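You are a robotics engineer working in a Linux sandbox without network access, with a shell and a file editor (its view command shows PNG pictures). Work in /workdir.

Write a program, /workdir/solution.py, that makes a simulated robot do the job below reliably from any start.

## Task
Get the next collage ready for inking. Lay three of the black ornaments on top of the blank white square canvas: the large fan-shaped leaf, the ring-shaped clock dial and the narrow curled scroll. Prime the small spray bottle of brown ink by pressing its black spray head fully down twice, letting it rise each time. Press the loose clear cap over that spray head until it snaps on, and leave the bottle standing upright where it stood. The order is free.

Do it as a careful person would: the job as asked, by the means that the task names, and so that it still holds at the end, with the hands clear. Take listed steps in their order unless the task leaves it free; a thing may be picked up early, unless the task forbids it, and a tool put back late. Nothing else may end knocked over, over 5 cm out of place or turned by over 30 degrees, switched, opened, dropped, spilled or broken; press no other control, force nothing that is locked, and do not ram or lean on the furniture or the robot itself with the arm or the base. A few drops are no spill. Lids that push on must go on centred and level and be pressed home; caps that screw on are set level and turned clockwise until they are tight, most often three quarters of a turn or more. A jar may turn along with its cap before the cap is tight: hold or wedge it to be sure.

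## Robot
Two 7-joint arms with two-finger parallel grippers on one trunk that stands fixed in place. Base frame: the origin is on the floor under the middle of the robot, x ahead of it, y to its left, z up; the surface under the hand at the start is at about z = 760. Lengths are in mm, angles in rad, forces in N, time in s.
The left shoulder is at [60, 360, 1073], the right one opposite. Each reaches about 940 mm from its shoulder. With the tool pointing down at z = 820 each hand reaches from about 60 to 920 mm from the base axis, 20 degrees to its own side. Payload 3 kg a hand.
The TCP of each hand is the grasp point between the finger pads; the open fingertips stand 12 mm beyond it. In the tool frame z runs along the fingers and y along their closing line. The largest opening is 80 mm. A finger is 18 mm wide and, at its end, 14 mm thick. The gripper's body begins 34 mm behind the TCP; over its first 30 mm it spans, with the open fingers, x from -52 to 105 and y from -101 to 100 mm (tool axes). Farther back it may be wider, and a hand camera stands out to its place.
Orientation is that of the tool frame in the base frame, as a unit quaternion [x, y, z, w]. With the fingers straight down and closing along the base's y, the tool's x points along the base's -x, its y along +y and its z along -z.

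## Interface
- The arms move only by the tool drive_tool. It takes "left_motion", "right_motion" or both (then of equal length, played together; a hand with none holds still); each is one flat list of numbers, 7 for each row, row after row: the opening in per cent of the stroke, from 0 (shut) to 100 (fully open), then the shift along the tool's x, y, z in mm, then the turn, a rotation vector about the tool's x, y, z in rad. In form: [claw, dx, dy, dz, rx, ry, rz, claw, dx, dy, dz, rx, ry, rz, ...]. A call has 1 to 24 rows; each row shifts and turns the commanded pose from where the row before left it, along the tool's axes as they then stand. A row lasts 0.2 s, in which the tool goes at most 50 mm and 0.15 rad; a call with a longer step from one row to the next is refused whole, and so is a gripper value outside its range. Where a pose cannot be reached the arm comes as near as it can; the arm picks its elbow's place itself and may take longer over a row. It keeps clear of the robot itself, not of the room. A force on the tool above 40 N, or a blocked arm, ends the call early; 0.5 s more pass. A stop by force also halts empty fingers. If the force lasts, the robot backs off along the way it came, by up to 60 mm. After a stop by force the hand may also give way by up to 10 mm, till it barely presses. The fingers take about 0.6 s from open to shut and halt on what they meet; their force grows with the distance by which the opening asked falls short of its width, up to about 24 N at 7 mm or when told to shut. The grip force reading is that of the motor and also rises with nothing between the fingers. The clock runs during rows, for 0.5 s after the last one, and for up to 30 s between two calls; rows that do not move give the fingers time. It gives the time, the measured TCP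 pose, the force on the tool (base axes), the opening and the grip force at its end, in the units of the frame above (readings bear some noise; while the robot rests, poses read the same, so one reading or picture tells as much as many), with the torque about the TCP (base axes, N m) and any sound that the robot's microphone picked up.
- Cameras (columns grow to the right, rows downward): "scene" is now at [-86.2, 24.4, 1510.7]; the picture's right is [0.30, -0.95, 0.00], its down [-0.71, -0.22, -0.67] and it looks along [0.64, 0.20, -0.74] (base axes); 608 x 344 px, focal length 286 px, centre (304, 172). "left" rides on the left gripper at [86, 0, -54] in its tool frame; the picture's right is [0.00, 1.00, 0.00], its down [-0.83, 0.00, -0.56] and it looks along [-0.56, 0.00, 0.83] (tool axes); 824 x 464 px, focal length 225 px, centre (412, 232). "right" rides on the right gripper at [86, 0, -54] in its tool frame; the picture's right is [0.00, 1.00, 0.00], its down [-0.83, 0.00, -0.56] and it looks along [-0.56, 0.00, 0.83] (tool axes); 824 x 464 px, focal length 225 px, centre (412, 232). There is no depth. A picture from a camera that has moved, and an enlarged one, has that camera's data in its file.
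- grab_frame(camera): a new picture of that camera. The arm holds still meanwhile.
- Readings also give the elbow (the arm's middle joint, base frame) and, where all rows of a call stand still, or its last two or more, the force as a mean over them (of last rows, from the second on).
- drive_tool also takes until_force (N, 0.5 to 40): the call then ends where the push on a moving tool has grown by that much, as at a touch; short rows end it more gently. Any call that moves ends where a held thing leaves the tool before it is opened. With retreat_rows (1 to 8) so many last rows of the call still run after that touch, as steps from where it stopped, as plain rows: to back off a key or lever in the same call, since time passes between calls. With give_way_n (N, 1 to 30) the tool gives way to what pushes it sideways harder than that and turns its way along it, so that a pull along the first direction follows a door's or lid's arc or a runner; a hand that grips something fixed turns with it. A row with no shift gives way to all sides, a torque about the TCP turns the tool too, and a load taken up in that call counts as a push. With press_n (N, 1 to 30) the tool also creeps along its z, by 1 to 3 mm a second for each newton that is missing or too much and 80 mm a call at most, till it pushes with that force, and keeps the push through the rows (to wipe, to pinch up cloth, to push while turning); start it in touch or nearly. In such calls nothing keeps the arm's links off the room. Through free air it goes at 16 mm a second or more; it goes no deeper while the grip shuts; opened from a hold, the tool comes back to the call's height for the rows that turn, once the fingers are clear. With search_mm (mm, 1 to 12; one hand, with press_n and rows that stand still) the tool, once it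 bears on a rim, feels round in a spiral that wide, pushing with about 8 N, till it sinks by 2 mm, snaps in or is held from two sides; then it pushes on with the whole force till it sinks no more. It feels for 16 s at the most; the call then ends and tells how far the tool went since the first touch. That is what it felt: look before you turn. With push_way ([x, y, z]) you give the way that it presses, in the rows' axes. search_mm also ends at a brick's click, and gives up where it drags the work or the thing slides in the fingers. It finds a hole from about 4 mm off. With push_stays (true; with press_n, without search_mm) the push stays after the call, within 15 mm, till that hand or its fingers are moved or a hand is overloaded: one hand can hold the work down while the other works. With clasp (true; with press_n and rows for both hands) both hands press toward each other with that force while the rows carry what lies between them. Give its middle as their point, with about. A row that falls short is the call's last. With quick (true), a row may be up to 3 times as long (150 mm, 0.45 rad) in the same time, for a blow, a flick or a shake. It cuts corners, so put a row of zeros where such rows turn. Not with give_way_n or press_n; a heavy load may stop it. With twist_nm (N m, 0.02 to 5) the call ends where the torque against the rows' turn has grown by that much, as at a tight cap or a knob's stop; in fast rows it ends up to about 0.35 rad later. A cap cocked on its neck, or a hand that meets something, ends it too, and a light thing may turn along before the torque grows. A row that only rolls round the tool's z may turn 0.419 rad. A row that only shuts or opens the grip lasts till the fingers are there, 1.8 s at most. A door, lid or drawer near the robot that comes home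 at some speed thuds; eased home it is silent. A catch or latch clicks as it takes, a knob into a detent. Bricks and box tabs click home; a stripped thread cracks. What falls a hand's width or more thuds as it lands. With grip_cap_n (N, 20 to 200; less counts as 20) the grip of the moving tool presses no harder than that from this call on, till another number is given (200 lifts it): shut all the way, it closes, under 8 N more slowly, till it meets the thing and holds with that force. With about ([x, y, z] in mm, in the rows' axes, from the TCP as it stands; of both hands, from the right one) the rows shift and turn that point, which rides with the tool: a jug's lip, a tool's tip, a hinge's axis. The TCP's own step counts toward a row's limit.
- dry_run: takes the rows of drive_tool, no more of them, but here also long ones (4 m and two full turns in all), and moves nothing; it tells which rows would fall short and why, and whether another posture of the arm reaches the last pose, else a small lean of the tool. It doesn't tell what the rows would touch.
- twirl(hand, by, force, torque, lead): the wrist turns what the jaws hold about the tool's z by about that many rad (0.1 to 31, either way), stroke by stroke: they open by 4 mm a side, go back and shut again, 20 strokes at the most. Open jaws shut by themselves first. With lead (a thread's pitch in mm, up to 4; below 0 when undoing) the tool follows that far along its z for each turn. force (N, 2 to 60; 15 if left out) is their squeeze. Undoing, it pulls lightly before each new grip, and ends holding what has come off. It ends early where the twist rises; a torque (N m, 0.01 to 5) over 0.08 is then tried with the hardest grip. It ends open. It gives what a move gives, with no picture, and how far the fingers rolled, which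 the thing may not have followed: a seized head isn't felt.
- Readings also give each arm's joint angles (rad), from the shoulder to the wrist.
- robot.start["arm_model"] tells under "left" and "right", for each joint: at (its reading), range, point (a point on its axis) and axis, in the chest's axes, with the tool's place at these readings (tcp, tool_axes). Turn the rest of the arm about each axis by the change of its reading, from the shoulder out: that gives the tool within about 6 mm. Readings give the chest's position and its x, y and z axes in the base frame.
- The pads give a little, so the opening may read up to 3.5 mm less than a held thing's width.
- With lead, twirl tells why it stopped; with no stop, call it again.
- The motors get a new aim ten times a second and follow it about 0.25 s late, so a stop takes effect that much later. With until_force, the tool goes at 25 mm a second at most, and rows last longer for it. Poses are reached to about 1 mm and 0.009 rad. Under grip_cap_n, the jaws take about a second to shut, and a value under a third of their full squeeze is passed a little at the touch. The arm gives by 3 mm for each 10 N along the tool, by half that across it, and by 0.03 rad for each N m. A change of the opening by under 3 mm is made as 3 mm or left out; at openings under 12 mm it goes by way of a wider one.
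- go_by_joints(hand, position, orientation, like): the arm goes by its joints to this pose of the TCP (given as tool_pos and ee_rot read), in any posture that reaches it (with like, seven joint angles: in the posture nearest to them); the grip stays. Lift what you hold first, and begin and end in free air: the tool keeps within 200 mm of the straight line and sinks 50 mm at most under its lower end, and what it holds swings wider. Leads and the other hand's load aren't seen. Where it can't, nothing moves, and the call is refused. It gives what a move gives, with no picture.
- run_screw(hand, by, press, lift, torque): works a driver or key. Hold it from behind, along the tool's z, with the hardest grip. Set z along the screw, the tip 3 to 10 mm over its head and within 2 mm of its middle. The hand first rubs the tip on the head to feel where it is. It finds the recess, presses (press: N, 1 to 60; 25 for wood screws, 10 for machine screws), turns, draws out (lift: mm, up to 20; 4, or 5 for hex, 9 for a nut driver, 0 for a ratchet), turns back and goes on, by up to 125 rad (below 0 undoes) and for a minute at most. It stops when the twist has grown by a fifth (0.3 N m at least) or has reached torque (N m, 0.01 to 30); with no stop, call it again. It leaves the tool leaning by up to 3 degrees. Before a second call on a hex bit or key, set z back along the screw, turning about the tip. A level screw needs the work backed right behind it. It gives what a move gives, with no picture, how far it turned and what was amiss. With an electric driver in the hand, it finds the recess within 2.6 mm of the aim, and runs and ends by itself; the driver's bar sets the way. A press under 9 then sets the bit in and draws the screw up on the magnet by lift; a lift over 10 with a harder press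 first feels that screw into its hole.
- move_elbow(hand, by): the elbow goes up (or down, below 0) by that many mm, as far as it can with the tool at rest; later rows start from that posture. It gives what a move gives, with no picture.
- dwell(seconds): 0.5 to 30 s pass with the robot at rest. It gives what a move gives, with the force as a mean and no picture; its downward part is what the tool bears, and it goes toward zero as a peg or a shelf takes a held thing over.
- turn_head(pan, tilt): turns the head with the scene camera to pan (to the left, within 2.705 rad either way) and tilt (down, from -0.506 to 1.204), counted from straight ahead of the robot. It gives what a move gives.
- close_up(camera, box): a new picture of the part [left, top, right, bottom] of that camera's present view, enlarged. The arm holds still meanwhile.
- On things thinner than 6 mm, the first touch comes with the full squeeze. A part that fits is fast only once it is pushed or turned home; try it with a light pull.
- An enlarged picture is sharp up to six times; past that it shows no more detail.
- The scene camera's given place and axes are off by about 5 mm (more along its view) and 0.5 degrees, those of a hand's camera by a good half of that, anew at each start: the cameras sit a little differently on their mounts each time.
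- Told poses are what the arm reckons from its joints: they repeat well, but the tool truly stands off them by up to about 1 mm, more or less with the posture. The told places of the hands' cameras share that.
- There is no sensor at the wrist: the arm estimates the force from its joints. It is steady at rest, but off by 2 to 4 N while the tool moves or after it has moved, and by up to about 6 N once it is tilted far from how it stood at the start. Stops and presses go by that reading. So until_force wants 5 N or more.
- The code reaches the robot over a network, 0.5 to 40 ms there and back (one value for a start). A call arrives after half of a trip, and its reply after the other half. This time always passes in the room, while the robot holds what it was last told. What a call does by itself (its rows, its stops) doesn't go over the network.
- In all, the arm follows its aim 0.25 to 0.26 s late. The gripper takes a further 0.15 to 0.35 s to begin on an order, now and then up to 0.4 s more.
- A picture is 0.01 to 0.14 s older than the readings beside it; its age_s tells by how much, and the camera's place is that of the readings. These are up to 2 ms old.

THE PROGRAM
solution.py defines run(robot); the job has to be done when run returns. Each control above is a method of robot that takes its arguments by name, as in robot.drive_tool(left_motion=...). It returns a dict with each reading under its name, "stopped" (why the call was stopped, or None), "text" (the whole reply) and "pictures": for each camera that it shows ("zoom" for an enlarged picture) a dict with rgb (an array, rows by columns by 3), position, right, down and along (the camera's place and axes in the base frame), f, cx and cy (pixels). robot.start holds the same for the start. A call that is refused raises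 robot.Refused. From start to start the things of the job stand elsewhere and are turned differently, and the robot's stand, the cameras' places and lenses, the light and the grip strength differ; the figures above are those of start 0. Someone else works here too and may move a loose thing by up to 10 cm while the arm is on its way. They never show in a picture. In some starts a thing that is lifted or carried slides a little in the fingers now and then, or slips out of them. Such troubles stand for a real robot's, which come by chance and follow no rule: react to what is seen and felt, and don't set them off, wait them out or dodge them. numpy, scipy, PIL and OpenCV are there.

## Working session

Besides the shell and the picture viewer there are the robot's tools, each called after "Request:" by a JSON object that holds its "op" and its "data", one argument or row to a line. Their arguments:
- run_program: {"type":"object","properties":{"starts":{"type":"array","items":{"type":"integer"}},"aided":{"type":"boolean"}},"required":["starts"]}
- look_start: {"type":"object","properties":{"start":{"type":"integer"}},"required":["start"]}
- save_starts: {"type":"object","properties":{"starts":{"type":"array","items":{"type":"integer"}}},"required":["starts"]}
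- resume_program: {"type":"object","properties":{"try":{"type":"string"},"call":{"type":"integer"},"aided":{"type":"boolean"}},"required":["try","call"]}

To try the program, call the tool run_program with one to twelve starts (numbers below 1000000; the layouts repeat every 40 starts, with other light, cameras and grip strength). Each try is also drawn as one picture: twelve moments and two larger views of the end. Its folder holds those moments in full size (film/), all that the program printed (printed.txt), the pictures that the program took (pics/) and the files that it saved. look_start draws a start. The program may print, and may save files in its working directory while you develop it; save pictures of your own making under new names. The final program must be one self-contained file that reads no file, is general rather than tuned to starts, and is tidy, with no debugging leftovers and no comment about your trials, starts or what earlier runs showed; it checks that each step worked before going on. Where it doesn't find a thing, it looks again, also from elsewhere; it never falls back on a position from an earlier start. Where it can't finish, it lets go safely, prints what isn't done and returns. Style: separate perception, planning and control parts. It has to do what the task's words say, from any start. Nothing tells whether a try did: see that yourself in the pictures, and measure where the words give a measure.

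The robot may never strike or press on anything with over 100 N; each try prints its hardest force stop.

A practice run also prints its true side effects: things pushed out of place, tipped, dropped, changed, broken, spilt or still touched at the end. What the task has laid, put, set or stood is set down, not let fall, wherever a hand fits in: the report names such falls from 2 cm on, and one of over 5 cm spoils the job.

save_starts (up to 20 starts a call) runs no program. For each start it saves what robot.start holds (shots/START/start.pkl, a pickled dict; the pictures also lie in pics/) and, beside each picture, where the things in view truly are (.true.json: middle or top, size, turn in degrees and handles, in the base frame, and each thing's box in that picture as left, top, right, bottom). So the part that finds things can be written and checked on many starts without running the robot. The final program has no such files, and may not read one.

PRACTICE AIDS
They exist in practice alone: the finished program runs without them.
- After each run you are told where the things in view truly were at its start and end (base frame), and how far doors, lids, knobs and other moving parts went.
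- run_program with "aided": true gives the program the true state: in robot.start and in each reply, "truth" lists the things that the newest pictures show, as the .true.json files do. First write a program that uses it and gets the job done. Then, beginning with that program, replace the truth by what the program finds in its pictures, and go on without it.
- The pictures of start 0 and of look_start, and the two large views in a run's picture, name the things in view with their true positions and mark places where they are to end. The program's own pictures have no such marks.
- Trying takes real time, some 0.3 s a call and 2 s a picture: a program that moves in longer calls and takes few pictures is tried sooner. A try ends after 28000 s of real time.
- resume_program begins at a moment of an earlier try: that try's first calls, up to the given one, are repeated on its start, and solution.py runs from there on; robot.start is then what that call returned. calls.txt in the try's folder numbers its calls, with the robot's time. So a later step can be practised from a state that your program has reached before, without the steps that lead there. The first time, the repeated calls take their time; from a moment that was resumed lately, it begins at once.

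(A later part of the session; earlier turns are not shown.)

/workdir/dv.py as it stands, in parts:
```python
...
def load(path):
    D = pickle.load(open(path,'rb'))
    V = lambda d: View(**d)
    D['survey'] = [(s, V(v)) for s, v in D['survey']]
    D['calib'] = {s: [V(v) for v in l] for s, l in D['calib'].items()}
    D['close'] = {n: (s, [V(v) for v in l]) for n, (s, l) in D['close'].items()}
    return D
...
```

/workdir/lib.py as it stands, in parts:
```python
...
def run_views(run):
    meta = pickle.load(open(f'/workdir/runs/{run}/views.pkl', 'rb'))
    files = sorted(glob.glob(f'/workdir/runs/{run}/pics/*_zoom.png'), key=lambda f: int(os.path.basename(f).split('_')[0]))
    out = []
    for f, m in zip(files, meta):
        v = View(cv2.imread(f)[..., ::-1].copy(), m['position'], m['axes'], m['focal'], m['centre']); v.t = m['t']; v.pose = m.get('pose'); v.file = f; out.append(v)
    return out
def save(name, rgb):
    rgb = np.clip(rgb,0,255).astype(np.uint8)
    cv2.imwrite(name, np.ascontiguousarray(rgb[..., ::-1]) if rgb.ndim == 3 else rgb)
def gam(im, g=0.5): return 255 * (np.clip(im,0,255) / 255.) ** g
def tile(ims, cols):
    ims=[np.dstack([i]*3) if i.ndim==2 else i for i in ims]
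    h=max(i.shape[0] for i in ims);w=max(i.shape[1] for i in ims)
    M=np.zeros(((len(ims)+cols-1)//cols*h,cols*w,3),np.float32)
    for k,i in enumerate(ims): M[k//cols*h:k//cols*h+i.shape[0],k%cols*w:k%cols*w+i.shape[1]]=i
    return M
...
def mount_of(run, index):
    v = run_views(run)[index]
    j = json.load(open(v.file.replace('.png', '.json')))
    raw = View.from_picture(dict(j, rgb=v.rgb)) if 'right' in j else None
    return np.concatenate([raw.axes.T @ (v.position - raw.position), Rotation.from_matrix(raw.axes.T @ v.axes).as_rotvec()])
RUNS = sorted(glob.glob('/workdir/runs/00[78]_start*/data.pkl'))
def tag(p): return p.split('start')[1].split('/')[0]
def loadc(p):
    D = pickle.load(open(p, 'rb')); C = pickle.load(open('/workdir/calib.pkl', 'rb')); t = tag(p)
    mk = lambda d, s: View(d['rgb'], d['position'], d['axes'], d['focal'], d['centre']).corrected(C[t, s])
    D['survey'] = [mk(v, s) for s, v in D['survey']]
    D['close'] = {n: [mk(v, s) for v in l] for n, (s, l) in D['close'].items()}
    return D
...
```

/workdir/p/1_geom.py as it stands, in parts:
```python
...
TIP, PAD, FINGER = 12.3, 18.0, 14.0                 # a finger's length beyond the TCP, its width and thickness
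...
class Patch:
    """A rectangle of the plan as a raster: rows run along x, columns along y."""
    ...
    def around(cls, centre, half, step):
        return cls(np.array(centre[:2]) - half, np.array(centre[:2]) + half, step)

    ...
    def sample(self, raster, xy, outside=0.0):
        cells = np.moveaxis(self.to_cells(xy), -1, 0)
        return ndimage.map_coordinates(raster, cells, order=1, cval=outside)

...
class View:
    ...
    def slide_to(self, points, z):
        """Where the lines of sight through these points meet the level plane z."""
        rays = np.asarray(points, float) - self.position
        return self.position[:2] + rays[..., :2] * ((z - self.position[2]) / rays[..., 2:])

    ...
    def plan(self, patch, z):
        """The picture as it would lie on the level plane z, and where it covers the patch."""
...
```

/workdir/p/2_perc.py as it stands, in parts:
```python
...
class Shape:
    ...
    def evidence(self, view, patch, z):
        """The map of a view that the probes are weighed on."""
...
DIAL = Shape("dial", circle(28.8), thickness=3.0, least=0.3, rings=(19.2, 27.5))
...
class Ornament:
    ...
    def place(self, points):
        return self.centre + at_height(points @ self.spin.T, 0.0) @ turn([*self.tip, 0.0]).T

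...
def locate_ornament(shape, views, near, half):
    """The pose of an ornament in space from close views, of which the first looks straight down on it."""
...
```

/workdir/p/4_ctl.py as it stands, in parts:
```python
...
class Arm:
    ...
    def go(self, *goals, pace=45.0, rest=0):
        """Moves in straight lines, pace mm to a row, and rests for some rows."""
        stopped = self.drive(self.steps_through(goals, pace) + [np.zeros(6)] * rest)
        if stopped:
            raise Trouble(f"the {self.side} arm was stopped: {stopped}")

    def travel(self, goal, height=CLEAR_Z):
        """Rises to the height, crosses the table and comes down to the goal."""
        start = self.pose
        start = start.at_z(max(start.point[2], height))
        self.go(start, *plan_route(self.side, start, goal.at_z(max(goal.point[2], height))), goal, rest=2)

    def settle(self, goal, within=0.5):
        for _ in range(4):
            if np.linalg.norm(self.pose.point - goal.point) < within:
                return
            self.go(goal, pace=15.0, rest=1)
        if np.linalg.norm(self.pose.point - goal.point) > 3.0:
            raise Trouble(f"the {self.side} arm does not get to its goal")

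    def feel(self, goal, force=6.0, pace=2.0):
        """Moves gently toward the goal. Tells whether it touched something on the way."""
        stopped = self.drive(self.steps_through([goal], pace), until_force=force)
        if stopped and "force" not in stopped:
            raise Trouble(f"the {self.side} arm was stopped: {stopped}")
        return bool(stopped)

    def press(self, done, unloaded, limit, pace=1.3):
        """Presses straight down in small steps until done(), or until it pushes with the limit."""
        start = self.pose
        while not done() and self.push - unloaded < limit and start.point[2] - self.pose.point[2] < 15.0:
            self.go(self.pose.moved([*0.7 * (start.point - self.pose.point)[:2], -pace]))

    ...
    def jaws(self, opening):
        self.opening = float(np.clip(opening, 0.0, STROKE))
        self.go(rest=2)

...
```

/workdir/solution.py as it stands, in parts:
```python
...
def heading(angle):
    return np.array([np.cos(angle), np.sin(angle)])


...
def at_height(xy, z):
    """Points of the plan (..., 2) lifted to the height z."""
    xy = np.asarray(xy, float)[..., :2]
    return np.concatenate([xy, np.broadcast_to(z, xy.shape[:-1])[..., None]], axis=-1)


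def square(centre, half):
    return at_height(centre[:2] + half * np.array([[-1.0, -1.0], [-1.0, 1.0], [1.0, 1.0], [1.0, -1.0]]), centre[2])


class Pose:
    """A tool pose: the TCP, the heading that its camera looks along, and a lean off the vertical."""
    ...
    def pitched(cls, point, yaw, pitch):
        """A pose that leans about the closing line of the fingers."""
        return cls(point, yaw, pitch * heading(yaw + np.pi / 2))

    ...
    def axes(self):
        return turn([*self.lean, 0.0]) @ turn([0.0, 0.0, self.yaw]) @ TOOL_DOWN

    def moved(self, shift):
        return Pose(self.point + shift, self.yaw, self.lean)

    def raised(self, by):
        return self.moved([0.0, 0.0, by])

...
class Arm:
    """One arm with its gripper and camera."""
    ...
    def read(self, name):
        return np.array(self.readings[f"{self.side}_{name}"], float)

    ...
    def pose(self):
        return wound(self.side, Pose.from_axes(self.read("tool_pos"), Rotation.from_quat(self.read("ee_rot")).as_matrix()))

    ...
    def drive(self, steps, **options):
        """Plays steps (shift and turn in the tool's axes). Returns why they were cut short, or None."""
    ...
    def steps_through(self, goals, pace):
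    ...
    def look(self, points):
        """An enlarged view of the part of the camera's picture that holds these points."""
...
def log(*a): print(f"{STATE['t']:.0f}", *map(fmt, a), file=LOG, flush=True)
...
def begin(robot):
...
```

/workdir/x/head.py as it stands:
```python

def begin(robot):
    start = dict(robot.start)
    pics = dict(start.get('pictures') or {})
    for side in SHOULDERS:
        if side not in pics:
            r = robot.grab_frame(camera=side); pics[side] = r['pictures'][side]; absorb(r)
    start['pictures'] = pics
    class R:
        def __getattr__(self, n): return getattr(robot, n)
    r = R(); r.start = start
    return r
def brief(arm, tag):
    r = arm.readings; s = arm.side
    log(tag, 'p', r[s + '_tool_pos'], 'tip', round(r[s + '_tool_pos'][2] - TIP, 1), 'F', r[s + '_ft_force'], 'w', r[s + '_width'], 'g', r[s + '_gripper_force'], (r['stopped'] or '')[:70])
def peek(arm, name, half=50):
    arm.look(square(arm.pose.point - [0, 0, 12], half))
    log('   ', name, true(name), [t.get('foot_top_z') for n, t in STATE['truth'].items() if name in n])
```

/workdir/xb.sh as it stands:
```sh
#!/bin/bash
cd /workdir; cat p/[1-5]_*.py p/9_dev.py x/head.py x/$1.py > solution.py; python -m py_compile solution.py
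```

```bash
cd /workdir && cat > zt.py <<'E'
import sys,glob,os
from lib import *
run=sys.argv[1] if len(sys.argv)>1 else os.path.basename(sorted(glob.glob('runs/*'))[-1])
cols=int(sys.argv[2]) if len(sys.argv)>2 else 3
w=int(sys.argv[3]) if len(sys.argv)>3 else 520
vs=run_views(run)
save('v/a.png',tile([cv2.resize(gam(v.rgb,0.7),(w,w*464//824),interpolation=cv2.INTER_AREA) for v in vs],cols))
E
python zt.py; cut -c1-220 runs/023_start12/log.txt
```

```text
0 start p (776.70 208.40 775.10) tip 762.80 F (-2 -0.90 0.90) w 56.50 g 26.00 
280 gripped p (776.90 208.10 775.10) tip 762.80 F (-0.80 -0.70 0.30) w 56.50 g 26.20 
280      (true (776 208 768) -39 11) ((acanthus leaf ornament (682 172 764) -90) (water mister (788 104 776) 23))
281    [truth] clock dial ornament (776 208 768) -> (776 208 783) 11
281 up 15 p (776.20 207.90 789.50) tip 777.20 F (-0.30 -0.30 -1.50) w 56.50 g 26.30 
281      (true (776 208 783) -39 11) ((acanthus leaf ornament (683 174 764) -91) (water mister (788 104 776) 22))
282    [truth] acanthus leaf ornament (683 174 764) -> (686 178 764) 0
282    [truth] clock dial ornament (776 208 783) -> (776 208 798) 11
282    [truth] scroll ornament (700 94 763) -> (701 98 763) 0
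282 up 30 p (776.60 208.30 805.20) tip 792.90 F (-1.10 -2.60 -0.80) w 56.50 g 26.30 
282      (true (776 208 798) -39 11) ((acanthus leaf ornament (686 178 764) -93) (water mister (789 104 776) 20))
284    [truth] acanthus leaf ornament (686 178 764) -> (690 183 764) 1
284    [truth] clock dial ornament (776 208 798) -> (777 208 818) 11
284    [truth] scroll ornament (701 98 763) -> (702 102 763) 0
284 up 50 p (777.10 208.10 825.10) tip 812.80 F (-0.80 -0.80 -1) w 56.50 g 26.40 
284      (true (777 208 818) -39 11) ((acanthus leaf ornament (690 183 764) -95) (water mister (790 105 776) 20))
285    [truth] acanthus leaf ornament (690 183 764) -> (697 191 767) 7
285    [truth] clock dial ornament (777 208 818) -> (776 208 838) 11
285    [truth] scroll ornament (702 102 763) -> (705 110 763) 0
285 up 70 p (776.50 208.10 845.10) tip 832.80 F (0.60 -1.50 -0.60) w 56.50 g 26.10 
285      (true (776 208 838) -39 11) ((acanthus leaf ornament (697 191 767) -99) (water mister (767 95 776) 31))
287    [truth] acanthus leaf ornament (697 191 767) -> (683 185 766) 7
287    [truth] clock dial ornament (776 208 838) -> (776 208 868) 11
287    [truth] scroll ornament (705 110 763) -> (710 123 763) 0
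287 up 100 p (776.50 207.90 875.20) tip 862.90 F (-0.70 -0.50 -1.80) w 56.50 g 26.50 
287      (true (776 208 868) -39 11) ((acanthus leaf ornament (683 185 766) -118) (water mister (751 92 776) -150))
```

View /workdir/v/a.png

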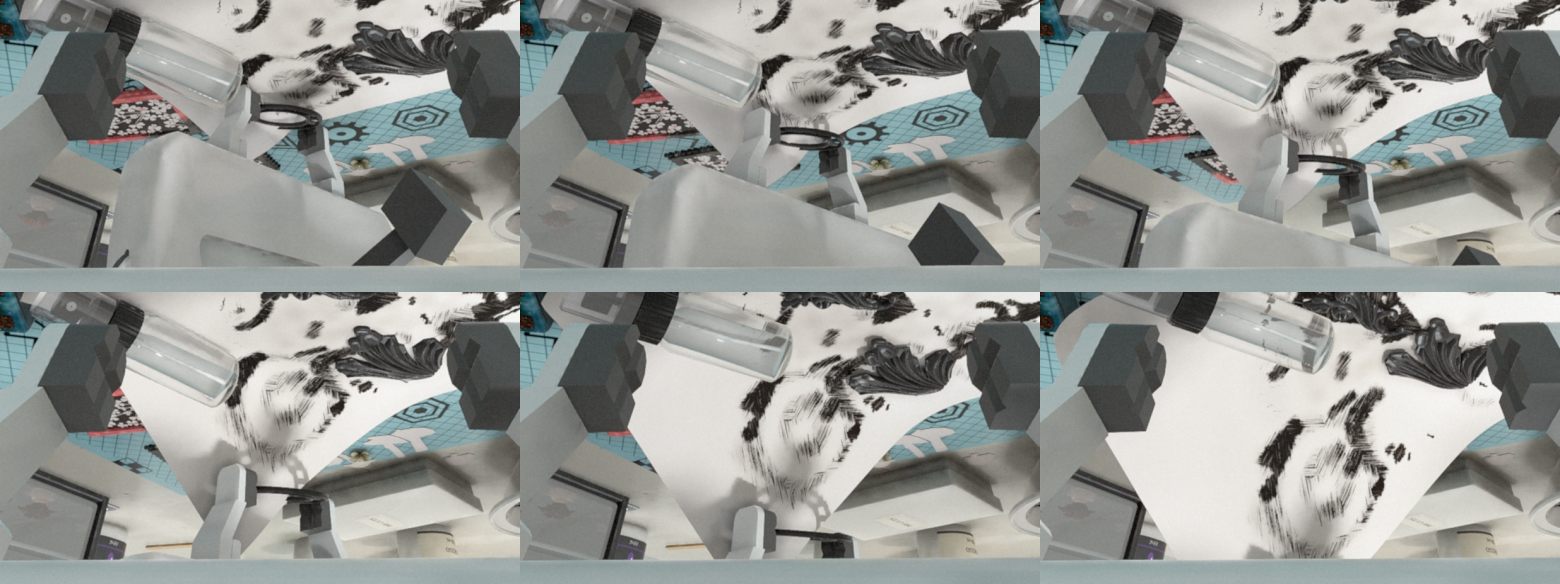

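```bash
cd /workdir && cat > x/stuck.py <<'E'
MODE = 'MODEX'
def run(robot):
    robot = begin(robot)
    L = Arm(robot, 'left')
    L.opening = 49.58
    def snap(tag):
        L.look(square(L.pose.point - [0, 0, 12], 60))
        T = STATE['truth']
        paper = [t for n, t in T.items() if 'paper sheet' in n]
        log(tag, L.pose.point, 'F', L.read('ft_force'), 'dial', T['clock dial ornament']['centre'], T['clock dial ornament']['tilt'], 'mister', T.get('water mister', {}).get('centre'), T.get('water mister', {}).get('yaw'), [[v for k, v in t.items() if 'corner' in k] for t in paper])
    snap('gripped')
    p = L.pose
    def mv(steps, **o):
        s = L.drive(steps, **o)
        if s: log('stopped', s)
    def goto(q, pace): mv(L.steps_through([q], pace))
    low = heading(np.radians(27))
    if MODE == 'away':
        for d in (12, 24, 36):
            goto(p.moved([*-d * low, 3 + 0.2 * d]), 6.0); snap(f'away {d}')
        q = L.pose
        for h in (15, 30):
            goto(q.raised(h), 6.0); snap(f'up {h}')
    if MODE == 'edge':
        for d in (15, 30, 45, 60):
            goto(p.moved([*d * heading(np.radians(75)), 5]), 6.0); snap(f'edge {d}')
        goto(L.pose.raised(25), 6.0); snap('up')
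    if MODE == 'shake':
        goto(p.raised(8), 6.0)
        for amp, way in ((20, at_height(-low, 0.2)), (30, at_height(-low, 0.2)), (30, np.array([0, 0, 1.])), (30, np.array([-0.45, 0.89, 0.1]))):
            d = L.pose.axes.T @ (amp * way)
            mv([[*d, 0, 0, 0], [*-d, 0, 0, 0]] * 3 + [np.zeros(6)], quick=True); snap(f'shake {amp}')
        goto(p.raised(30), 6.0); snap('up')
    if MODE == 'twist':
        goto(p.raised(6), 6.0)
        for a in (0.5, -0.5, 1.0, 0):
            goto(Pose(p.raised(6).point, p.yaw + a), 6.0); snap(f'twist {a}')
        goto(p.raised(30), 6.0); snap('up')
    if MODE == 'pitch':
        for a, h in ((-0.3, 2), (-0.6, 12), (0.3, 10), (0.7, 20), (1.0, 25)):
            goto(Pose.pitched(p.raised(h).point, p.yaw, a), 6.0); snap(f'pitch {a}')
E
cat > xm.sh <<'E'
#!/bin/bash
cd /workdir; ./xb.sh $1; sed -i "s/MODEX/$2/" solution.py
E
chmod +x xm.sh; ./xm.sh stuck away
```

```text
(no output)
```

Request:
{"op": "resume_program", "data": {
  "try": "022_start12",
  "call": 183,
  "aided": true
}}

```text
start 12: the program ran to its end; ended at 277 s after 13 calls; force stops 0; side effects: dial ornament is still touched; picture: runs/024_start12/film.png
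truly, at the start (base frame, mm): acanthus leaf ornament middle [681.0, 172.0, 764.0], turned -90.0 degrees; blank canvas middle [359.0, 140.0, 768.0], turned 107.0 degrees; clock dial ornament middle [776.0, 208.0, 768.0], turned -37.0 degrees; scroll ornament middle [700.0, 92.0, 763.0], turned -90.0 degrees; brown ink mister spray head middle [420.0, -20.0, 859.0], slid to -0.0 (shut 0.0, open 5.0); brown ink mister pump collar middle [420.0, -20.0, 806.0], turned -90.0 degrees; teal ink mister spray head middle [580.0, -330.0, 859.0], slid to -0.0 (shut 0.0, open 5.0); teal ink mister clear overcap middle [580.0, -330.0, 856.0], turned -90.0 degrees; filigree diamond ornament middle [650.0, -160.0, 762.0], turned -90.0 degrees; teal ink mister pump collar middle [580.0, -330.0, 806.0], turned -90.0 degrees; keyhole ornament middle [650.0, -100.0, 763.0], turned -90.0 degrees; teal ink mister middle [580.0, -330.0, 797.0], turned -90.0 degrees; brown ink mister middle [420.0, -20.0, 797.0], turned -90.0 degrees; paper violet middle [558.0, 392.0, 789.0], turned -90.0 degrees; paper blossom middle [800.0, -75.0, 783.0], turned -90.0 degrees; paper violet middle [615.0, 378.0, 789.0], turned -90.0 degrees
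truly, at the end (base frame, mm): acanthus leaf ornament middle [664.0, 150.0, 764.0], turned -82.0 degrees; blank canvas middle [359.0, 140.0, 768.0], turned 107.0 degrees; clock dial ornament middle [745.0, 192.0, 809.0], turned -39.0 degrees; scroll ornament middle [694.0, 74.0, 763.0], turned -82.0 degrees; brown ink mister pump collar middle [419.0, -22.0, 806.0], turned -90.0 degrees; water mister middle [779.0, 98.0, 776.0], turned 32.0 degrees; paint-stained paper sheet middle [672.0, 108.0, 766.0], its own corners [[508.0, 186.0, 761.0], [546.0, -21.0, 761.0], [829.0, 37.0, 777.0], [788.0, 222.0, 827.0]], 99% lying open; tall mushroom cut-out middle [734.0, 324.0, 761.0], turned -90.0 degrees; stout mushroom cut-out middle [709.0, 319.0, 761.0], turned -90.0 degrees; tiny paper flower middle [761.0, 325.0, 763.0], turned -90.0 degrees; water mister pump collar middle [784.0, 90.0, 776.0], turned 32.0 degrees; scalloped mini frame middle [879.0, 167.0, 763.0], turned -104.0 degrees; scalloped mini frame middle [868.0, 266.0, 763.0], turned -96.0 degrees; label cut-out middle [795.0, 327.0, 762.0], turned -90.0 degrees; thin toadstool cut-out middle [769.0, 335.0, 761.0], turned -90.0 degrees; silicone craft mat middle [725.0, 40.0, 760.0], turned -90.0 degrees
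truly, parts that move: brown ink mister spray head slides from 0 (shut) to 5 (open) mm: -0 at the start, -0 to -0 on the way, -0 at the end; teal ink mister spray head slides from 0 (shut) to 5 (open) mm: -0 at the start, -0 to -0 on the way, -0 at the end
```

```bash
cd /workdir && python zt.py; grep -v "\[truth" $(ls -d runs/* | tail -1)/log.txt | cut -c1-220
```

```text
0 gripped (776.70 208.40 775.10) F (-2 -0.90 0.90) dial (776 208 768) 11 mister (788 105 776) 23.00 ((((826 34 771) (824 240 781) (531 230 761) (540 20 761)) ((531 230 761) (540 20 761) (828 37 778) (824 240 781))))
273 away 12 (765.60 202.70 780.40) F (0.30 0 -0.60) dial (765 202 773) 11 mister (786 103 776) 27.00 ((((827 35 771) (805 236 796) (521 209 761) (545 0 761)) ((521 209 761) (545 0 761) (830 39 778) (805 236 796))))
274 away 24 (755.70 197.60 782.40) F (-0.20 -0.30 -0.40) dial (755 197 775) 11 mister (782 99 776) 30.00 ((((832 42 774) (793 230 802) (512 192 761) (547 -15 761)) ((512 192 761) (547 -15 761) (829 37 779) (793 230 802))
275 away 36 (745 191.90 785.90) F (0 -0.70 -0.60) dial (744 192 779) 11 mister (778 96 776) 33.00 ((((829 37 779) (776 226 807) (504 172 761) (550 -32 761)) ((504 172 761) (550 -32 761) (829 37 779) (776 226 807))))
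276 up 15 (744.50 192.10 800.30) F (-1.10 -0.20 -0.50) dial (744 192 793) 11 mister (778 97 776) 33.00 ((((829 38 778) (782 228 815) (505 177 761) (549 -28 761)) ((505 177 761) (549 -28 761) (829 38 778) (782 228 815))))
277 up 30 (745.10 192.20 815.60) F (-1.60 0.10 -1) dial (745 192 809) 11 mister (779 98 776) 32.00 ((((826 33 771) (788 222 827) (508 186 761) (546 -21 761)) ((508 186 761) (546 -21 761) (829 37 777) (788 222 827))))
```

View /workdir/v/a.png

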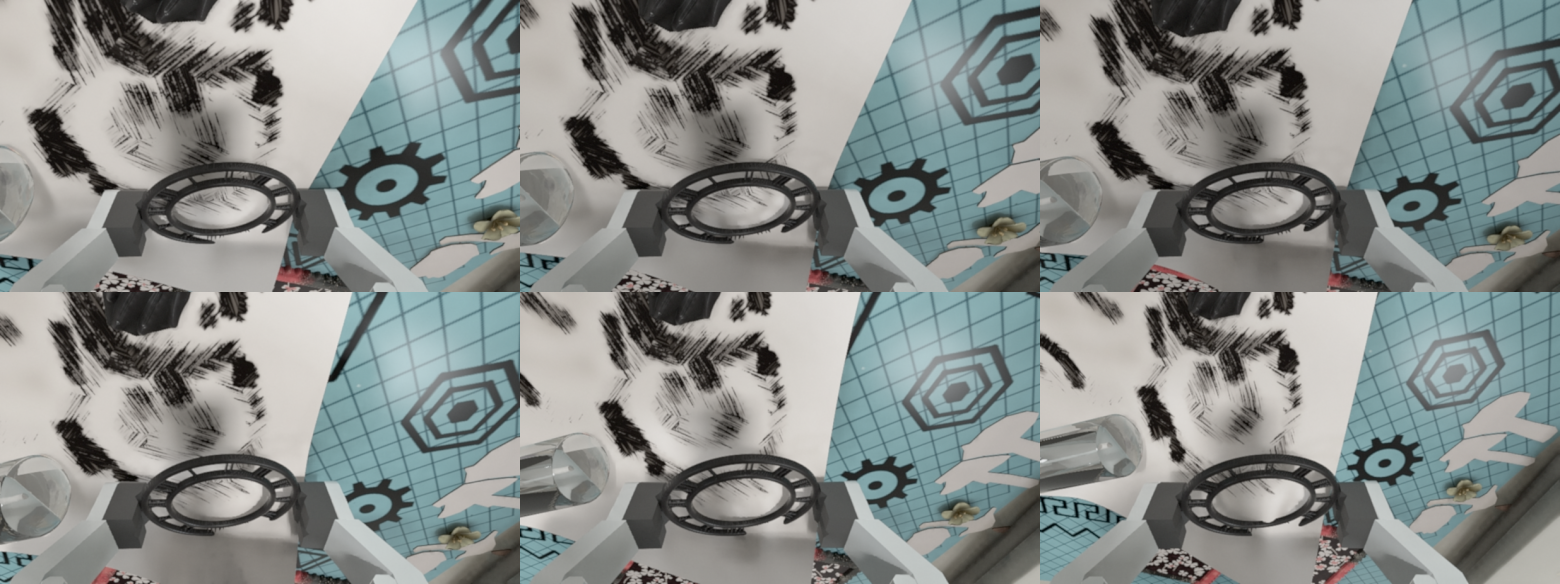

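```bash
cd /workdir && sed -i "s/\[\[v for k, v in t.items() if 'corner' in k\] for t in paper\]/[[v for k, v in t.items() if 'corner' in k][-1] for t in paper][0]/" x/stuck.py && ./xm.sh stuck shake
```

```text
(no output)
```

Request:
{"op": "resume_program", "data": {
  "try": "022_start12",
  "call": 183,
  "aided": true
}}

```text
start 12: the program ran to its end; ended at 282 s after 14 calls; force stops 0; side effects: dial ornament is still touched; scrap paper is still touched; picture: runs/025_start12/film.png
truly, at the start (base frame, mm): acanthus leaf ornament middle [681.0, 172.0, 764.0], turned -90.0 degrees; blank canvas middle [359.0, 140.0, 768.0], turned 107.0 degrees; clock dial ornament middle [776.0, 208.0, 768.0], turned -37.0 degrees; scroll ornament middle [700.0, 92.0, 763.0], turned -90.0 degrees; brown ink mister spray head middle [420.0, -20.0, 859.0], slid to -0.0 (shut 0.0, open 5.0); brown ink mister pump collar middle [420.0, -20.0, 806.0], turned -90.0 degrees; teal ink mister spray head middle [580.0, -330.0, 859.0], slid to -0.0 (shut 0.0, open 5.0); teal ink mister clear overcap middle [580.0, -330.0, 856.0], turned -90.0 degrees; filigree diamond ornament middle [650.0, -160.0, 762.0], turned -90.0 degrees; teal ink mister pump collar middle [580.0, -330.0, 806.0], turned -90.0 degrees; keyhole ornament middle [650.0, -100.0, 763.0], turned -90.0 degrees; teal ink mister middle [580.0, -330.0, 797.0], turned -90.0 degrees; brown ink mister middle [420.0, -20.0, 797.0], turned -90.0 degrees; paper violet middle [558.0, 392.0, 789.0], turned -90.0 degrees; paper blossom middle [800.0, -75.0, 783.0], turned -90.0 degrees; paper violet middle [615.0, 378.0, 789.0], turned -90.0 degrees
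truly, at the end (base frame, mm): acanthus leaf ornament middle [676.0, 180.0, 764.0], turned -81.0 degrees; blank canvas middle [359.0, 140.0, 768.0], turned 107.0 degrees; clock dial ornament middle [776.0, 209.0, 798.0], turned -39.0 degrees; scroll ornament middle [707.0, 110.0, 763.0], turned -83.0 degrees; brown ink mister pump collar middle [419.0, -22.0, 806.0], turned -90.0 degrees; water mister middle [794.0, 131.0, 776.0], turned 28.0 degrees; paint-stained paper sheet middle [690.0, 155.0, 766.0], its own corners [[535.0, 249.0, 761.0], [552.0, 40.0, 761.0], [841.0, 65.0, 775.0], [804.0, 254.0, 834.0]], 97% lying open; scalloped mini frame middle [868.0, 266.0, 763.0], turned -96.0 degrees; scalloped mini frame middle [879.0, 167.0, 763.0], turned -104.0 degrees; water mister pump collar middle [799.0, 122.0, 776.0], turned 28.0 degrees; tiny paper flower middle [761.0, 325.0, 763.0], turned -90.0 degrees; tall mushroom cut-out middle [734.0, 324.0, 761.0], turned -90.0 degrees; label cut-out middle [795.0, 327.0, 762.0], turned -90.0 degrees; stout mushroom cut-out middle [709.0, 319.0, 761.0], turned -90.0 degrees; thin toadstool cut-out middle [769.0, 335.0, 761.0], turned -90.0 degrees; petal cut-out middle [772.0, 367.0, 760.0], turned -90.0 degrees
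truly, parts that move: brown ink mister spray head slides from 0 (shut) to 5 (open) mm: -0 at the start, -0 to -0 on the way, -0 at the end; teal ink mister spray head slides from 0 (shut) to 5 (open) mm: -0 at the start, -0 to -0 on the way, -0 at the end
```

```bash
cd /workdir && python zt.py; grep -v "\[truth" $(ls -d runs/* | tail -1)/log.txt | cut -c1-220
```

```text
0 gripped (776.70 208.40 775.10) F (-2 -0.90 0.90) dial (776 208 768) 11 mister (788 105 776) 23.00 ((531 230 761) (540 20 761) (828 37 778) (824 240 781))
274 shake 20 (775.90 208.10 782.70) F (-1.50 -1.20 -0.10) dial (775 208 776) 11 mister (788 111 776) 25.00 ((528 229 761) (542 20 761) (832 43 777) (817 245 794))
276 shake 30 (776.10 208.50 782.30) F (-0.10 -0.50 0) dial (775 208 775) 11 mister (787 118 776) 25.00 ((529 240 761) (540 30 761) (830 50 777) (816 252 796))
278 shake 30 (776.20 207.50 782.70) F (0 -0.80 -0.90) dial (776 207 776) 11 mister (790 122 776) 30.00 ((532 240 761) (547 30 761) (837 55 776) (812 254 806))
280 shake 30 (776.20 207.60 782.30) F (-0.10 0 -0.90) dial (775 207 775) 11 mister (791 127 776) 30.00 ((527 234 761) (552 25 761) (841 64 776) (807 261 805))
282 up (777 209 805.30) F (-0.70 -0.10 -0.60) dial (776 209 798) 11 mister (794 131 776) 28.00 ((535 249 761) (552 40 761) (841 65 775) (805 254 834))
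```

```bash
cd /workdir && cat > t_gap.py <<'E'
from lib import *
def ring_profile(o, views):
    out=[]
    for v in views:
        patch=Patch.around(o.centre,50.,0.3); z=o.centre[2]
        ev=DIAL.evidence(v,patch,z)
        rows=[]
        for probes,w in DIAL.parts:
            val=(patch.sample(ev,v.slide_to(o.place(probes),z))*w).real.reshape(3,72).sum(0)*72
            rows.append(val)
        out.append(rows)
    return np.array(out)
vs=[v for v in run_views('022_start12') if 247<v.t<254]
cases=[('12',vs,np.array([776,208,763.]))]
for p in RUNS:
    if tag(p) in ('11','0','14'):
        D=loadc(p); k=[n for n in D['close'] if 'dial' in n][0]; c={'11':(780,51),'0':(747,158),'14':(748,163)}[tag(p)]
        cases.append((tag(p),D['close'][k],np.array([*c,763.])))
ims=[]
for name,vs,c in cases:
    o=locate_ornament(DIAL,vs[:3],c,50.)
    pr=ring_profile(o,vs[:3]).max(0)
    print(name,len(vs),o.centre,np.degrees(o.tip),o.match)
    for r in pr: print(''.join(str(int(np.clip(x*10,0,9))) for x in r))
    ims.append(gam(vs[0].plan(Patch.around(c,90.,0.4),763.)[0][::-1,::-1],0.7))
save('v/a.png',tile(ims,4))
E
python t_gap.py
```

```text
12 3 [776.68 208.5  767.76] [-5.    9.81] 0.6784894429801669
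666788888888788788878777777777767778888878776667787878887767667888777866
886100000003687887868788888888888888888787888888887888887665768788877888
0 3 [746.79 157.2  761.61] [-0.19 -1.03] 0.703293792188182
788677787888788888878888888888886500026787888888767777678887637677778888
778788888888788888878888888888878888740033333220014767788888878888888887
11 3 [778.62  50.42 773.35] [-3.26 21.66] 0.6067516340329712
565665300035678778777777777667777788888888787878787768776667775756666766
861100000000233778867878878878877788878788786878887776857778867778777878
```

View /workdir/v/a.png

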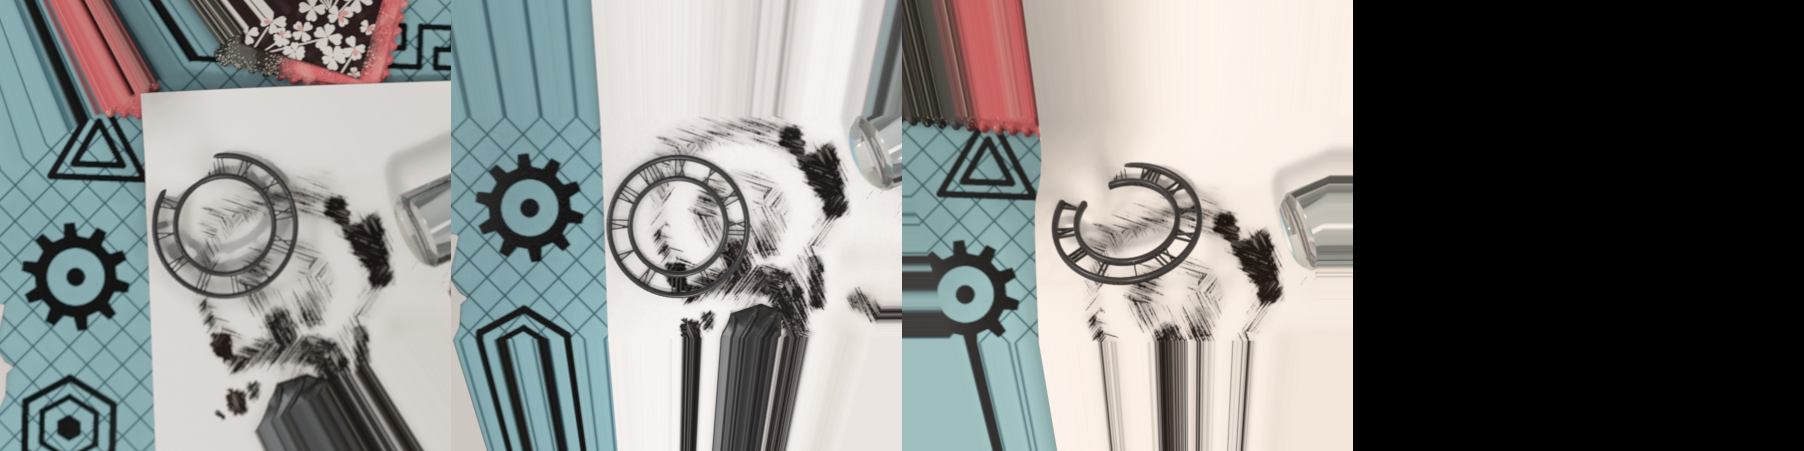

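```bash
cd /workdir && python - <<'E'
from lib import *
print(mount_of('022_start12', [i for i,v in enumerate(run_views('022_start12')) if 247<v.t<250][0]).round(5).tolist())
E
cat > x/press.py <<'E'
MODE = 'MODEX'
def run(robot):
    robot = begin(robot)
    L = Arm(robot, 'left')
    L.opening = 68.58
    home = L.pose
    def state(tag):
        T = STATE['truth']
        paper = [t for n, t in T.items() if 'paper sheet' in n]
        log(tag, L.pose.point, 'F', L.read('ft_force'), 'dial', T['clock dial ornament']['centre'], T['clock dial ornament']['tilt'], T['clock dial ornament']['foot_top_z'], 'mister', T.get('water mister', {}).get('centre'), [[v for k, v in t.items() if 'corner' in k][-1] for t in paper][0][2:])
    def snap(tag, half=60):
        L.look(square(np.array([785., 212., 765.]), half)); state(tag)
    def centre(): return np.array(STATE['truth']['clock dial ornament']['centre'], float)
    snap('start')
    a = np.radians(35)
    def dab(radius, opening, yaw, tag):
        L.jaws(opening)
        p = Pose(at_height(centre()[:2] + radius * heading(a), 761 + TIP), yaw)
        L.go(p.raised(40)); L.settle(p.raised(30), 1.0)
        L.feel(p.raised(-4), force=6.0, pace=4.0)
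        snap(tag + ' down')
        L.go(p.raised(30), pace=6.0); L.go(home, rest=3)
        snap(tag + ' after')
    dab(40, 0, a, 'outside')
    dab(24, 16, a - np.pi / 2, 'straddle')
E
./xb.sh press
```

```text
[2.66372, 1.05427, -0.89518, -0.00073, 0.00377, 0.00246]
```

Request:
{"op": "resume_program", "data": {
  "try": "022_start12",
  "call": 177,
  "aided": true
}}

```text
start 12: the program ran to its end; ended at 282 s after 19 calls; force stops 0; side effects: none; picture: runs/026_start12/film.png
truly, at the start (base frame, mm): acanthus leaf ornament middle [681.0, 172.0, 764.0], turned -90.0 degrees; blank canvas middle [359.0, 140.0, 768.0], turned 107.0 degrees; clock dial ornament middle [776.0, 208.0, 768.0], turned -37.0 degrees; scroll ornament middle [700.0, 92.0, 763.0], turned -90.0 degrees; brown ink mister spray head middle [420.0, -20.0, 859.0], slid to -0.0 (shut 0.0, open 5.0); brown ink mister pump collar middle [420.0, -20.0, 806.0], turned -90.0 degrees; teal ink mister spray head middle [580.0, -330.0, 859.0], slid to -0.0 (shut 0.0, open 5.0); teal ink mister clear overcap middle [580.0, -330.0, 856.0], turned -90.0 degrees; filigree diamond ornament middle [650.0, -160.0, 762.0], turned -90.0 degrees; teal ink mister pump collar middle [580.0, -330.0, 806.0], turned -90.0 degrees; keyhole ornament middle [650.0, -100.0, 763.0], turned -90.0 degrees; teal ink mister middle [580.0, -330.0, 797.0], turned -90.0 degrees; brown ink mister middle [420.0, -20.0, 797.0], turned -90.0 degrees; paper violet middle [558.0, 392.0, 789.0], turned -90.0 degrees; paper blossom middle [800.0, -75.0, 783.0], turned -90.0 degrees; paper violet middle [615.0, 378.0, 789.0], turned -90.0 degrees
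truly, at the end (base frame, mm): acanthus leaf ornament middle [681.0, 173.0, 764.0], turned -90.0 degrees; blank canvas middle [359.0, 140.0, 768.0], turned 107.0 degrees; clock dial ornament middle [776.0, 211.0, 765.0], turned -45.0 degrees; scroll ornament middle [700.0, 93.0, 763.0], turned -90.0 degrees; brown ink mister pump collar middle [419.0, -22.0, 806.0], turned -90.0 degrees; water mister middle [788.0, 104.0, 776.0], turned 23.0 degrees; scalloped mini frame middle [868.0, 266.0, 763.0], turned -96.0 degrees; scalloped mini frame middle [879.0, 167.0, 763.0], turned -104.0 degrees; tiny paper flower middle [761.0, 325.0, 763.0], turned -90.0 degrees; tall mushroom cut-out middle [734.0, 324.0, 761.0], turned -90.0 degrees; label cut-out middle [795.0, 327.0, 762.0], turned -90.0 degrees; paint-stained paper sheet middle [684.0, 131.0, 762.0], its own corners [[531.0, 230.0, 761.0], [540.0, 20.0, 761.0], [828.0, 36.0, 778.0], [826.0, 241.0, 767.0]], 100% lying open; stout mushroom cut-out middle [709.0, 319.0, 761.0], turned -90.0 degrees; thin toadstool cut-out middle [769.0, 335.0, 761.0], turned -90.0 degrees; water mister pump collar middle [791.0, 96.0, 776.0], turned 23.0 degrees; water mister clear overcap middle [810.0, 50.0, 775.0], turned 23.0 degrees
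truly, parts that move: brown ink mister spray head slides from 0 (shut) to 5 (open) mm: -0 at the start, -0 to 5 on the way, -0 at the end; teal ink mister spray head slides from 0 (shut) to 5 (open) mm: -0 at the start, -0 to -0 on the way, -0 at the end; water mister spray head slides from 0 (shut) to 5 (open) mm: -0 at the start, -0 to -0 on the way, -0 at the end
```

```bash
cd /workdir && python zt.py; grep -v "\[truth" $(ls -d runs/* | tail -1)/log.txt | cut -c1-220
```

```text
0 start (777.40 208.60 863.80) F (0.30 -0.80 0.20) dial (776 208 768) 12 (759 778) mister (788 104 776) ((828 36 778) (826 240 778))
268 outside down (809.30 230.50 775.60) F (-0.80 0.10 0.60) dial (776 211 764) 4 (761 768) mister (788 104 776) ((828 36 778) (826 240 769))
271 outside after (777.40 209.40 864.40) F (0.50 -0.70 -0.60) dial (775 211 765) 5 (761 769) mister (788 104 776) ((828 36 778) (827 241 767))
278 straddle down (795.80 224.10 776.70) F (-0.90 -1 0.60) dial (776 210 763) 1 (761 765) mister (788 104 776) ((828 36 778) (826 241 767))
282 straddle after (778.40 208.70 864.20) F (-0.90 0.20 -0.40) dial (776 211 765) 5 (761 768) mister (788 104 776) ((828 36 778) (826 241 767))
```

View /workdir/v/a.png

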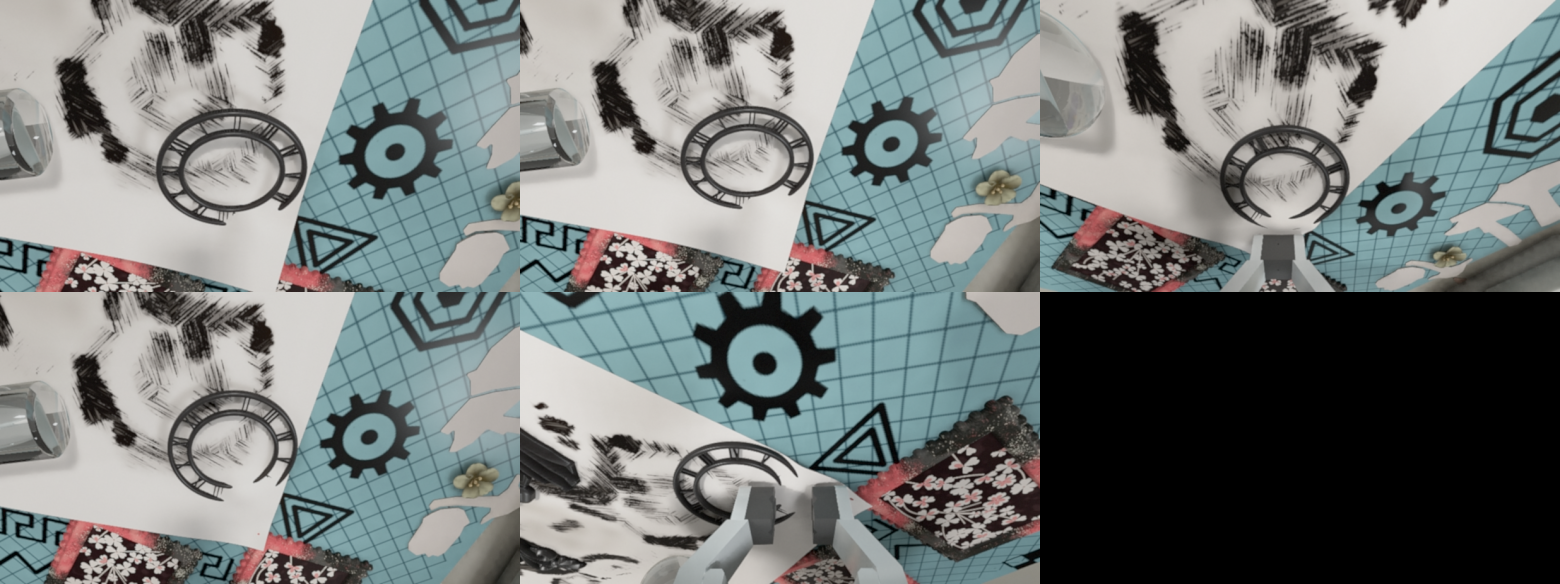

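```bash
cd /workdir && python - <<'E'
s=open('x/press.py').read()
i=s.index("    def dab(")
s=s[:i]+'''    def dab(radius, opening, yaw, tag, limit):
        L.jaws(opening)
        p = Pose(at_height(centre()[:2] + radius * heading(a), 761 + TIP), yaw)
        L.go(p.raised(40)); L.settle(p.raised(30), 1.0)
        u = L.push
        L.feel(p.raised(-4), force=6.0, pace=4.0)
        tr = []
        def done():
            tr.append((L.pose.point[2] - TIP, L.push - u)); return False
        L.press(done, u, limit, pace=2.0)
        log(tr)
        snap(tag + ' down')
        L.go(p.raised(30), pace=6.0); L.go(home, rest=4)
        snap(tag + ' after')
    dab(24, 18, a - np.pi / 2, 'straddle', 15)
    dab(24, 18, a - np.pi / 2, 'straddle', 28)
'''
s=s.replace("L.look(square(np.array([785., 212., 765.]), half)); state(tag)","L.look(square(np.array([785., 212., 765.]), half)); state(tag)").replace("    snap('start')\n","    snap('start')\n")
open('x/press.py','w').write(s)
E
./xb.sh press
```

```text
(no output)
```

Request:
{"op": "resume_program", "data": {
  "try": "022_start12",
  "call": 177,
  "aided": true
}}

```text
start 12: the program ran to its end; ended at 296 s after 34 calls; force stops 0; side effects: none; picture: runs/027_start12/film.png
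truly, at the start (base frame, mm): acanthus leaf ornament middle [681.0, 172.0, 764.0], turned -90.0 degrees; blank canvas middle [359.0, 140.0, 768.0], turned 107.0 degrees; clock dial ornament middle [776.0, 208.0, 768.0], turned -37.0 degrees; scroll ornament middle [700.0, 92.0, 763.0], turned -90.0 degrees; brown ink mister spray head middle [420.0, -20.0, 859.0], slid to -0.0 (shut 0.0, open 5.0); brown ink mister pump collar middle [420.0, -20.0, 806.0], turned -90.0 degrees; teal ink mister spray head middle [580.0, -330.0, 859.0], slid to -0.0 (shut 0.0, open 5.0); teal ink mister clear overcap middle [580.0, -330.0, 856.0], turned -90.0 degrees; filigree diamond ornament middle [650.0, -160.0, 762.0], turned -90.0 degrees; teal ink mister pump collar middle [580.0, -330.0, 806.0], turned -90.0 degrees; keyhole ornament middle [650.0, -100.0, 763.0], turned -90.0 degrees; teal ink mister middle [580.0, -330.0, 797.0], turned -90.0 degrees; brown ink mister middle [420.0, -20.0, 797.0], turned -90.0 degrees; paper violet middle [558.0, 392.0, 789.0], turned -90.0 degrees; paper blossom middle [800.0, -75.0, 783.0], turned -90.0 degrees; paper violet middle [615.0, 378.0, 789.0], turned -90.0 degrees
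truly, at the end (base frame, mm): acanthus leaf ornament middle [678.0, 171.0, 764.0], turned -88.0 degrees; blank canvas middle [359.0, 140.0, 768.0], turned 107.0 degrees; clock dial ornament middle [770.0, 211.0, 766.0], turned -43.0 degrees; scroll ornament middle [698.0, 91.0, 763.0], turned -88.0 degrees; brown ink mister pump collar middle [419.0, -22.0, 806.0], turned -90.0 degrees; water mister middle [786.0, 105.0, 776.0], turned 25.0 degrees; scalloped mini frame middle [879.0, 167.0, 763.0], turned -104.0 degrees; scalloped mini frame middle [871.0, 267.0, 763.0], turned -95.0 degrees; tiny paper flower middle [761.0, 325.0, 763.0], turned -90.0 degrees; tall mushroom cut-out middle [734.0, 324.0, 761.0], turned -90.0 degrees; label cut-out middle [795.0, 327.0, 762.0], turned -90.0 degrees; paint-stained paper sheet middle [681.0, 129.0, 762.0], its own corners [[526.0, 224.0, 761.0], [540.0, 14.0, 761.0], [829.0, 38.0, 777.0], [817.0, 240.0, 779.0]], 100% lying open; stout mushroom cut-out middle [709.0, 319.0, 761.0], turned -90.0 degrees; water mister pump collar middle [790.0, 96.0, 776.0], turned 25.0 degrees; thin toadstool cut-out middle [769.0, 335.0, 761.0], turned -90.0 degrees; water mister clear overcap middle [810.0, 51.0, 775.0], turned 25.0 degrees
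truly, parts that move: brown ink mister spray head slides from 0 (shut) to 5 (open) mm: -0 at the start, -0 to -0 on the way, -0 at the end; teal ink mister spray head slides from 0 (shut) to 5 (open) mm: -0 at the start, -0 to -0 on the way, -0 at the end
```

```bash
cd /workdir && cat > zt.py <<'E'
import sys,glob,os
from lib import *
run=sys.argv[1] if len(sys.argv)>1 and sys.argv[1]!='-' else os.path.basename(sorted(glob.glob('runs/*'))[-1])
cols=int(sys.argv[2]) if len(sys.argv)>2 else 3
w=int(sys.argv[3]) if len(sys.argv)>3 else 440
fs=sorted(glob.glob(f'runs/{run}/pics/*_zoom.png'),key=lambda f:int(os.path.basename(f).split('_')[0]))
n=len(pickle.load(open(f'runs/{run}/views.pkl','rb')))
save('v/a.png',tile([cv2.resize(gam(cv2.imread(f)[...,::-1],0.7),(w,w*464//824),interpolation=cv2.INTER_AREA) for f in fs[-n:]],cols))
E
python zt.py; grep -v "\[truth" $(ls -d runs/* | tail -1)/log.txt | cut -c1-220
```

```text
0 start (777.50 208.40 863.90) F (0.30 -0.80 0.20) dial (776 208 768) 12 (759 778) mister (788 104 776) ((828 36 778) (826 240 778))
273 ((762.60 3.10) (762.40 5.50) (762.30 8.70) (762.30 11.60) (762.30 14.90) (762.30 17.50))
273 straddle down (796.70 221.10 774.60) F (-3.40 -0.80 16) dial (776 210 763) 1 (761 765) mister (788 104 776) ((828 36 778) (826 238 770))
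277 straddle after (777.80 207.60 863.90) F (-0.80 -0.70 -0.40) dial (774 211 767) 7 (761 772) mister (788 104 776) ((828 37 778) (824 241 775))
291 ((762.80 1.70) (762.60 3.10) (762.60 6.40) (762.60 10) (762.50 13.50) (762.30 15.80) (762.30 19.30) (762.30 22.30) (762.30 24.70) (762.30 27.70) (762.30 30.20))
291 straddle down (794.80 224.10 774.60) F (-0.90 -0.10 30.30) dial (775 210 763) 1 (761 765) mister (789 104 776) ((829 37 778) (822 240 770))
296 straddle after (777.60 207.70 864.50) F (-1.30 0.60 -1.40) dial (770 211 766) 6 (762 771) mister (786 105 776) ((829 38 777) (817 240 779))
```

View /workdir/v/a.png

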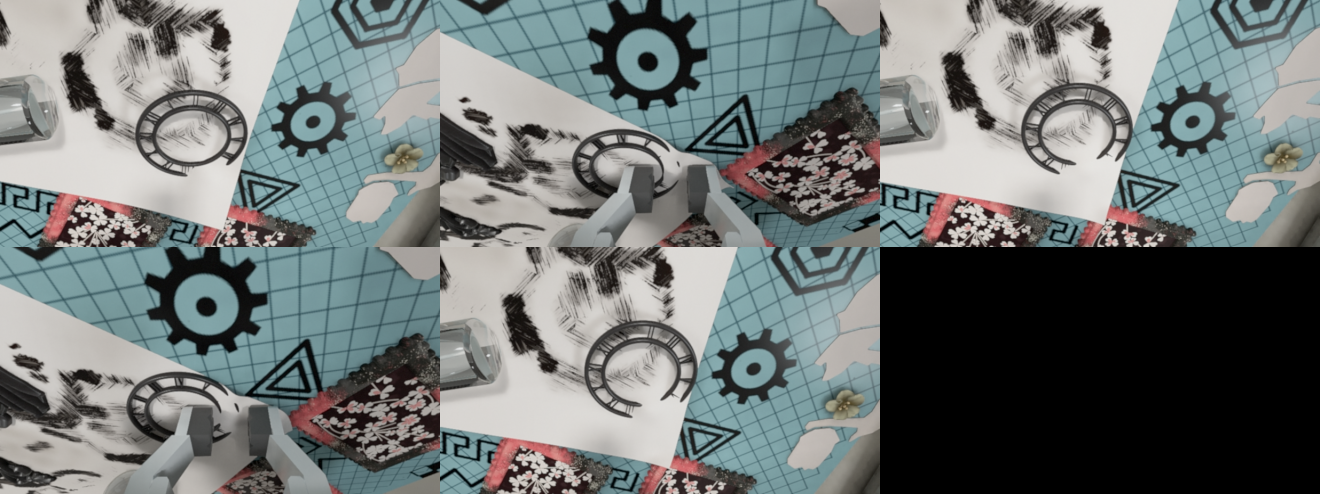

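```bash
cd /workdir && cat > x/two.py <<'E'
MODE = 'MODEX'
def run(robot):
    robot = begin(robot)
    L, R = Arm(robot, 'left'), Arm(robot, 'right')
    L.opening = 49.58
    def snap(tag):
        L.look(square(L.pose.point - [0, 0, 12], 60))
        T = STATE['truth']
        paper = [t for n, t in T.items() if 'paper sheet' in n]
        log(tag, L.pose.point, 'F', L.read('ft_force'), 'dial', T['clock dial ornament']['centre'], T['clock dial ornament']['tilt'], 'mister', T.get('water mister', {}).get('centre'), T.get('water mister', {}).get('yaw'), [[v for k, v in t.items() if 'corner' in k][-1] for t in paper][0])
    hold = Pose([590, 100, 761 + TIP], 0.4)
    R.jaws(60)
    R.travel(hold.raised(15))
    u = R.push
    R.feel(hold.raised(-4), force=6)
    R.press(lambda: False, u, 12.0, pace=2.0)
    brief(R, 'holding')
    L.readings = R.readings
    snap('gripped')
    p = L.pose
    def goto(q, pace):
        s = L.drive(L.steps_through([q], pace))
        if s: log('stopped', s)
    way = heading(np.radians(35))
    if MODE == 'out':
        for d in (0, 8, 16, 28, 42):
            goto(p.moved([*d * way, 8]), 4.0); snap(f'out {d}')
        goto(L.pose.raised(30), 6.0); snap('up')
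    if MODE == 'up':
        for d, h in ((0, 15), (5, 25), (10, 35), (15, 45), (20, 55)):
            goto(p.moved([*d * way, h]), 4.0); snap(f'out {d} {h}')
E
./xm.sh two out
```

```text
(no output)
```

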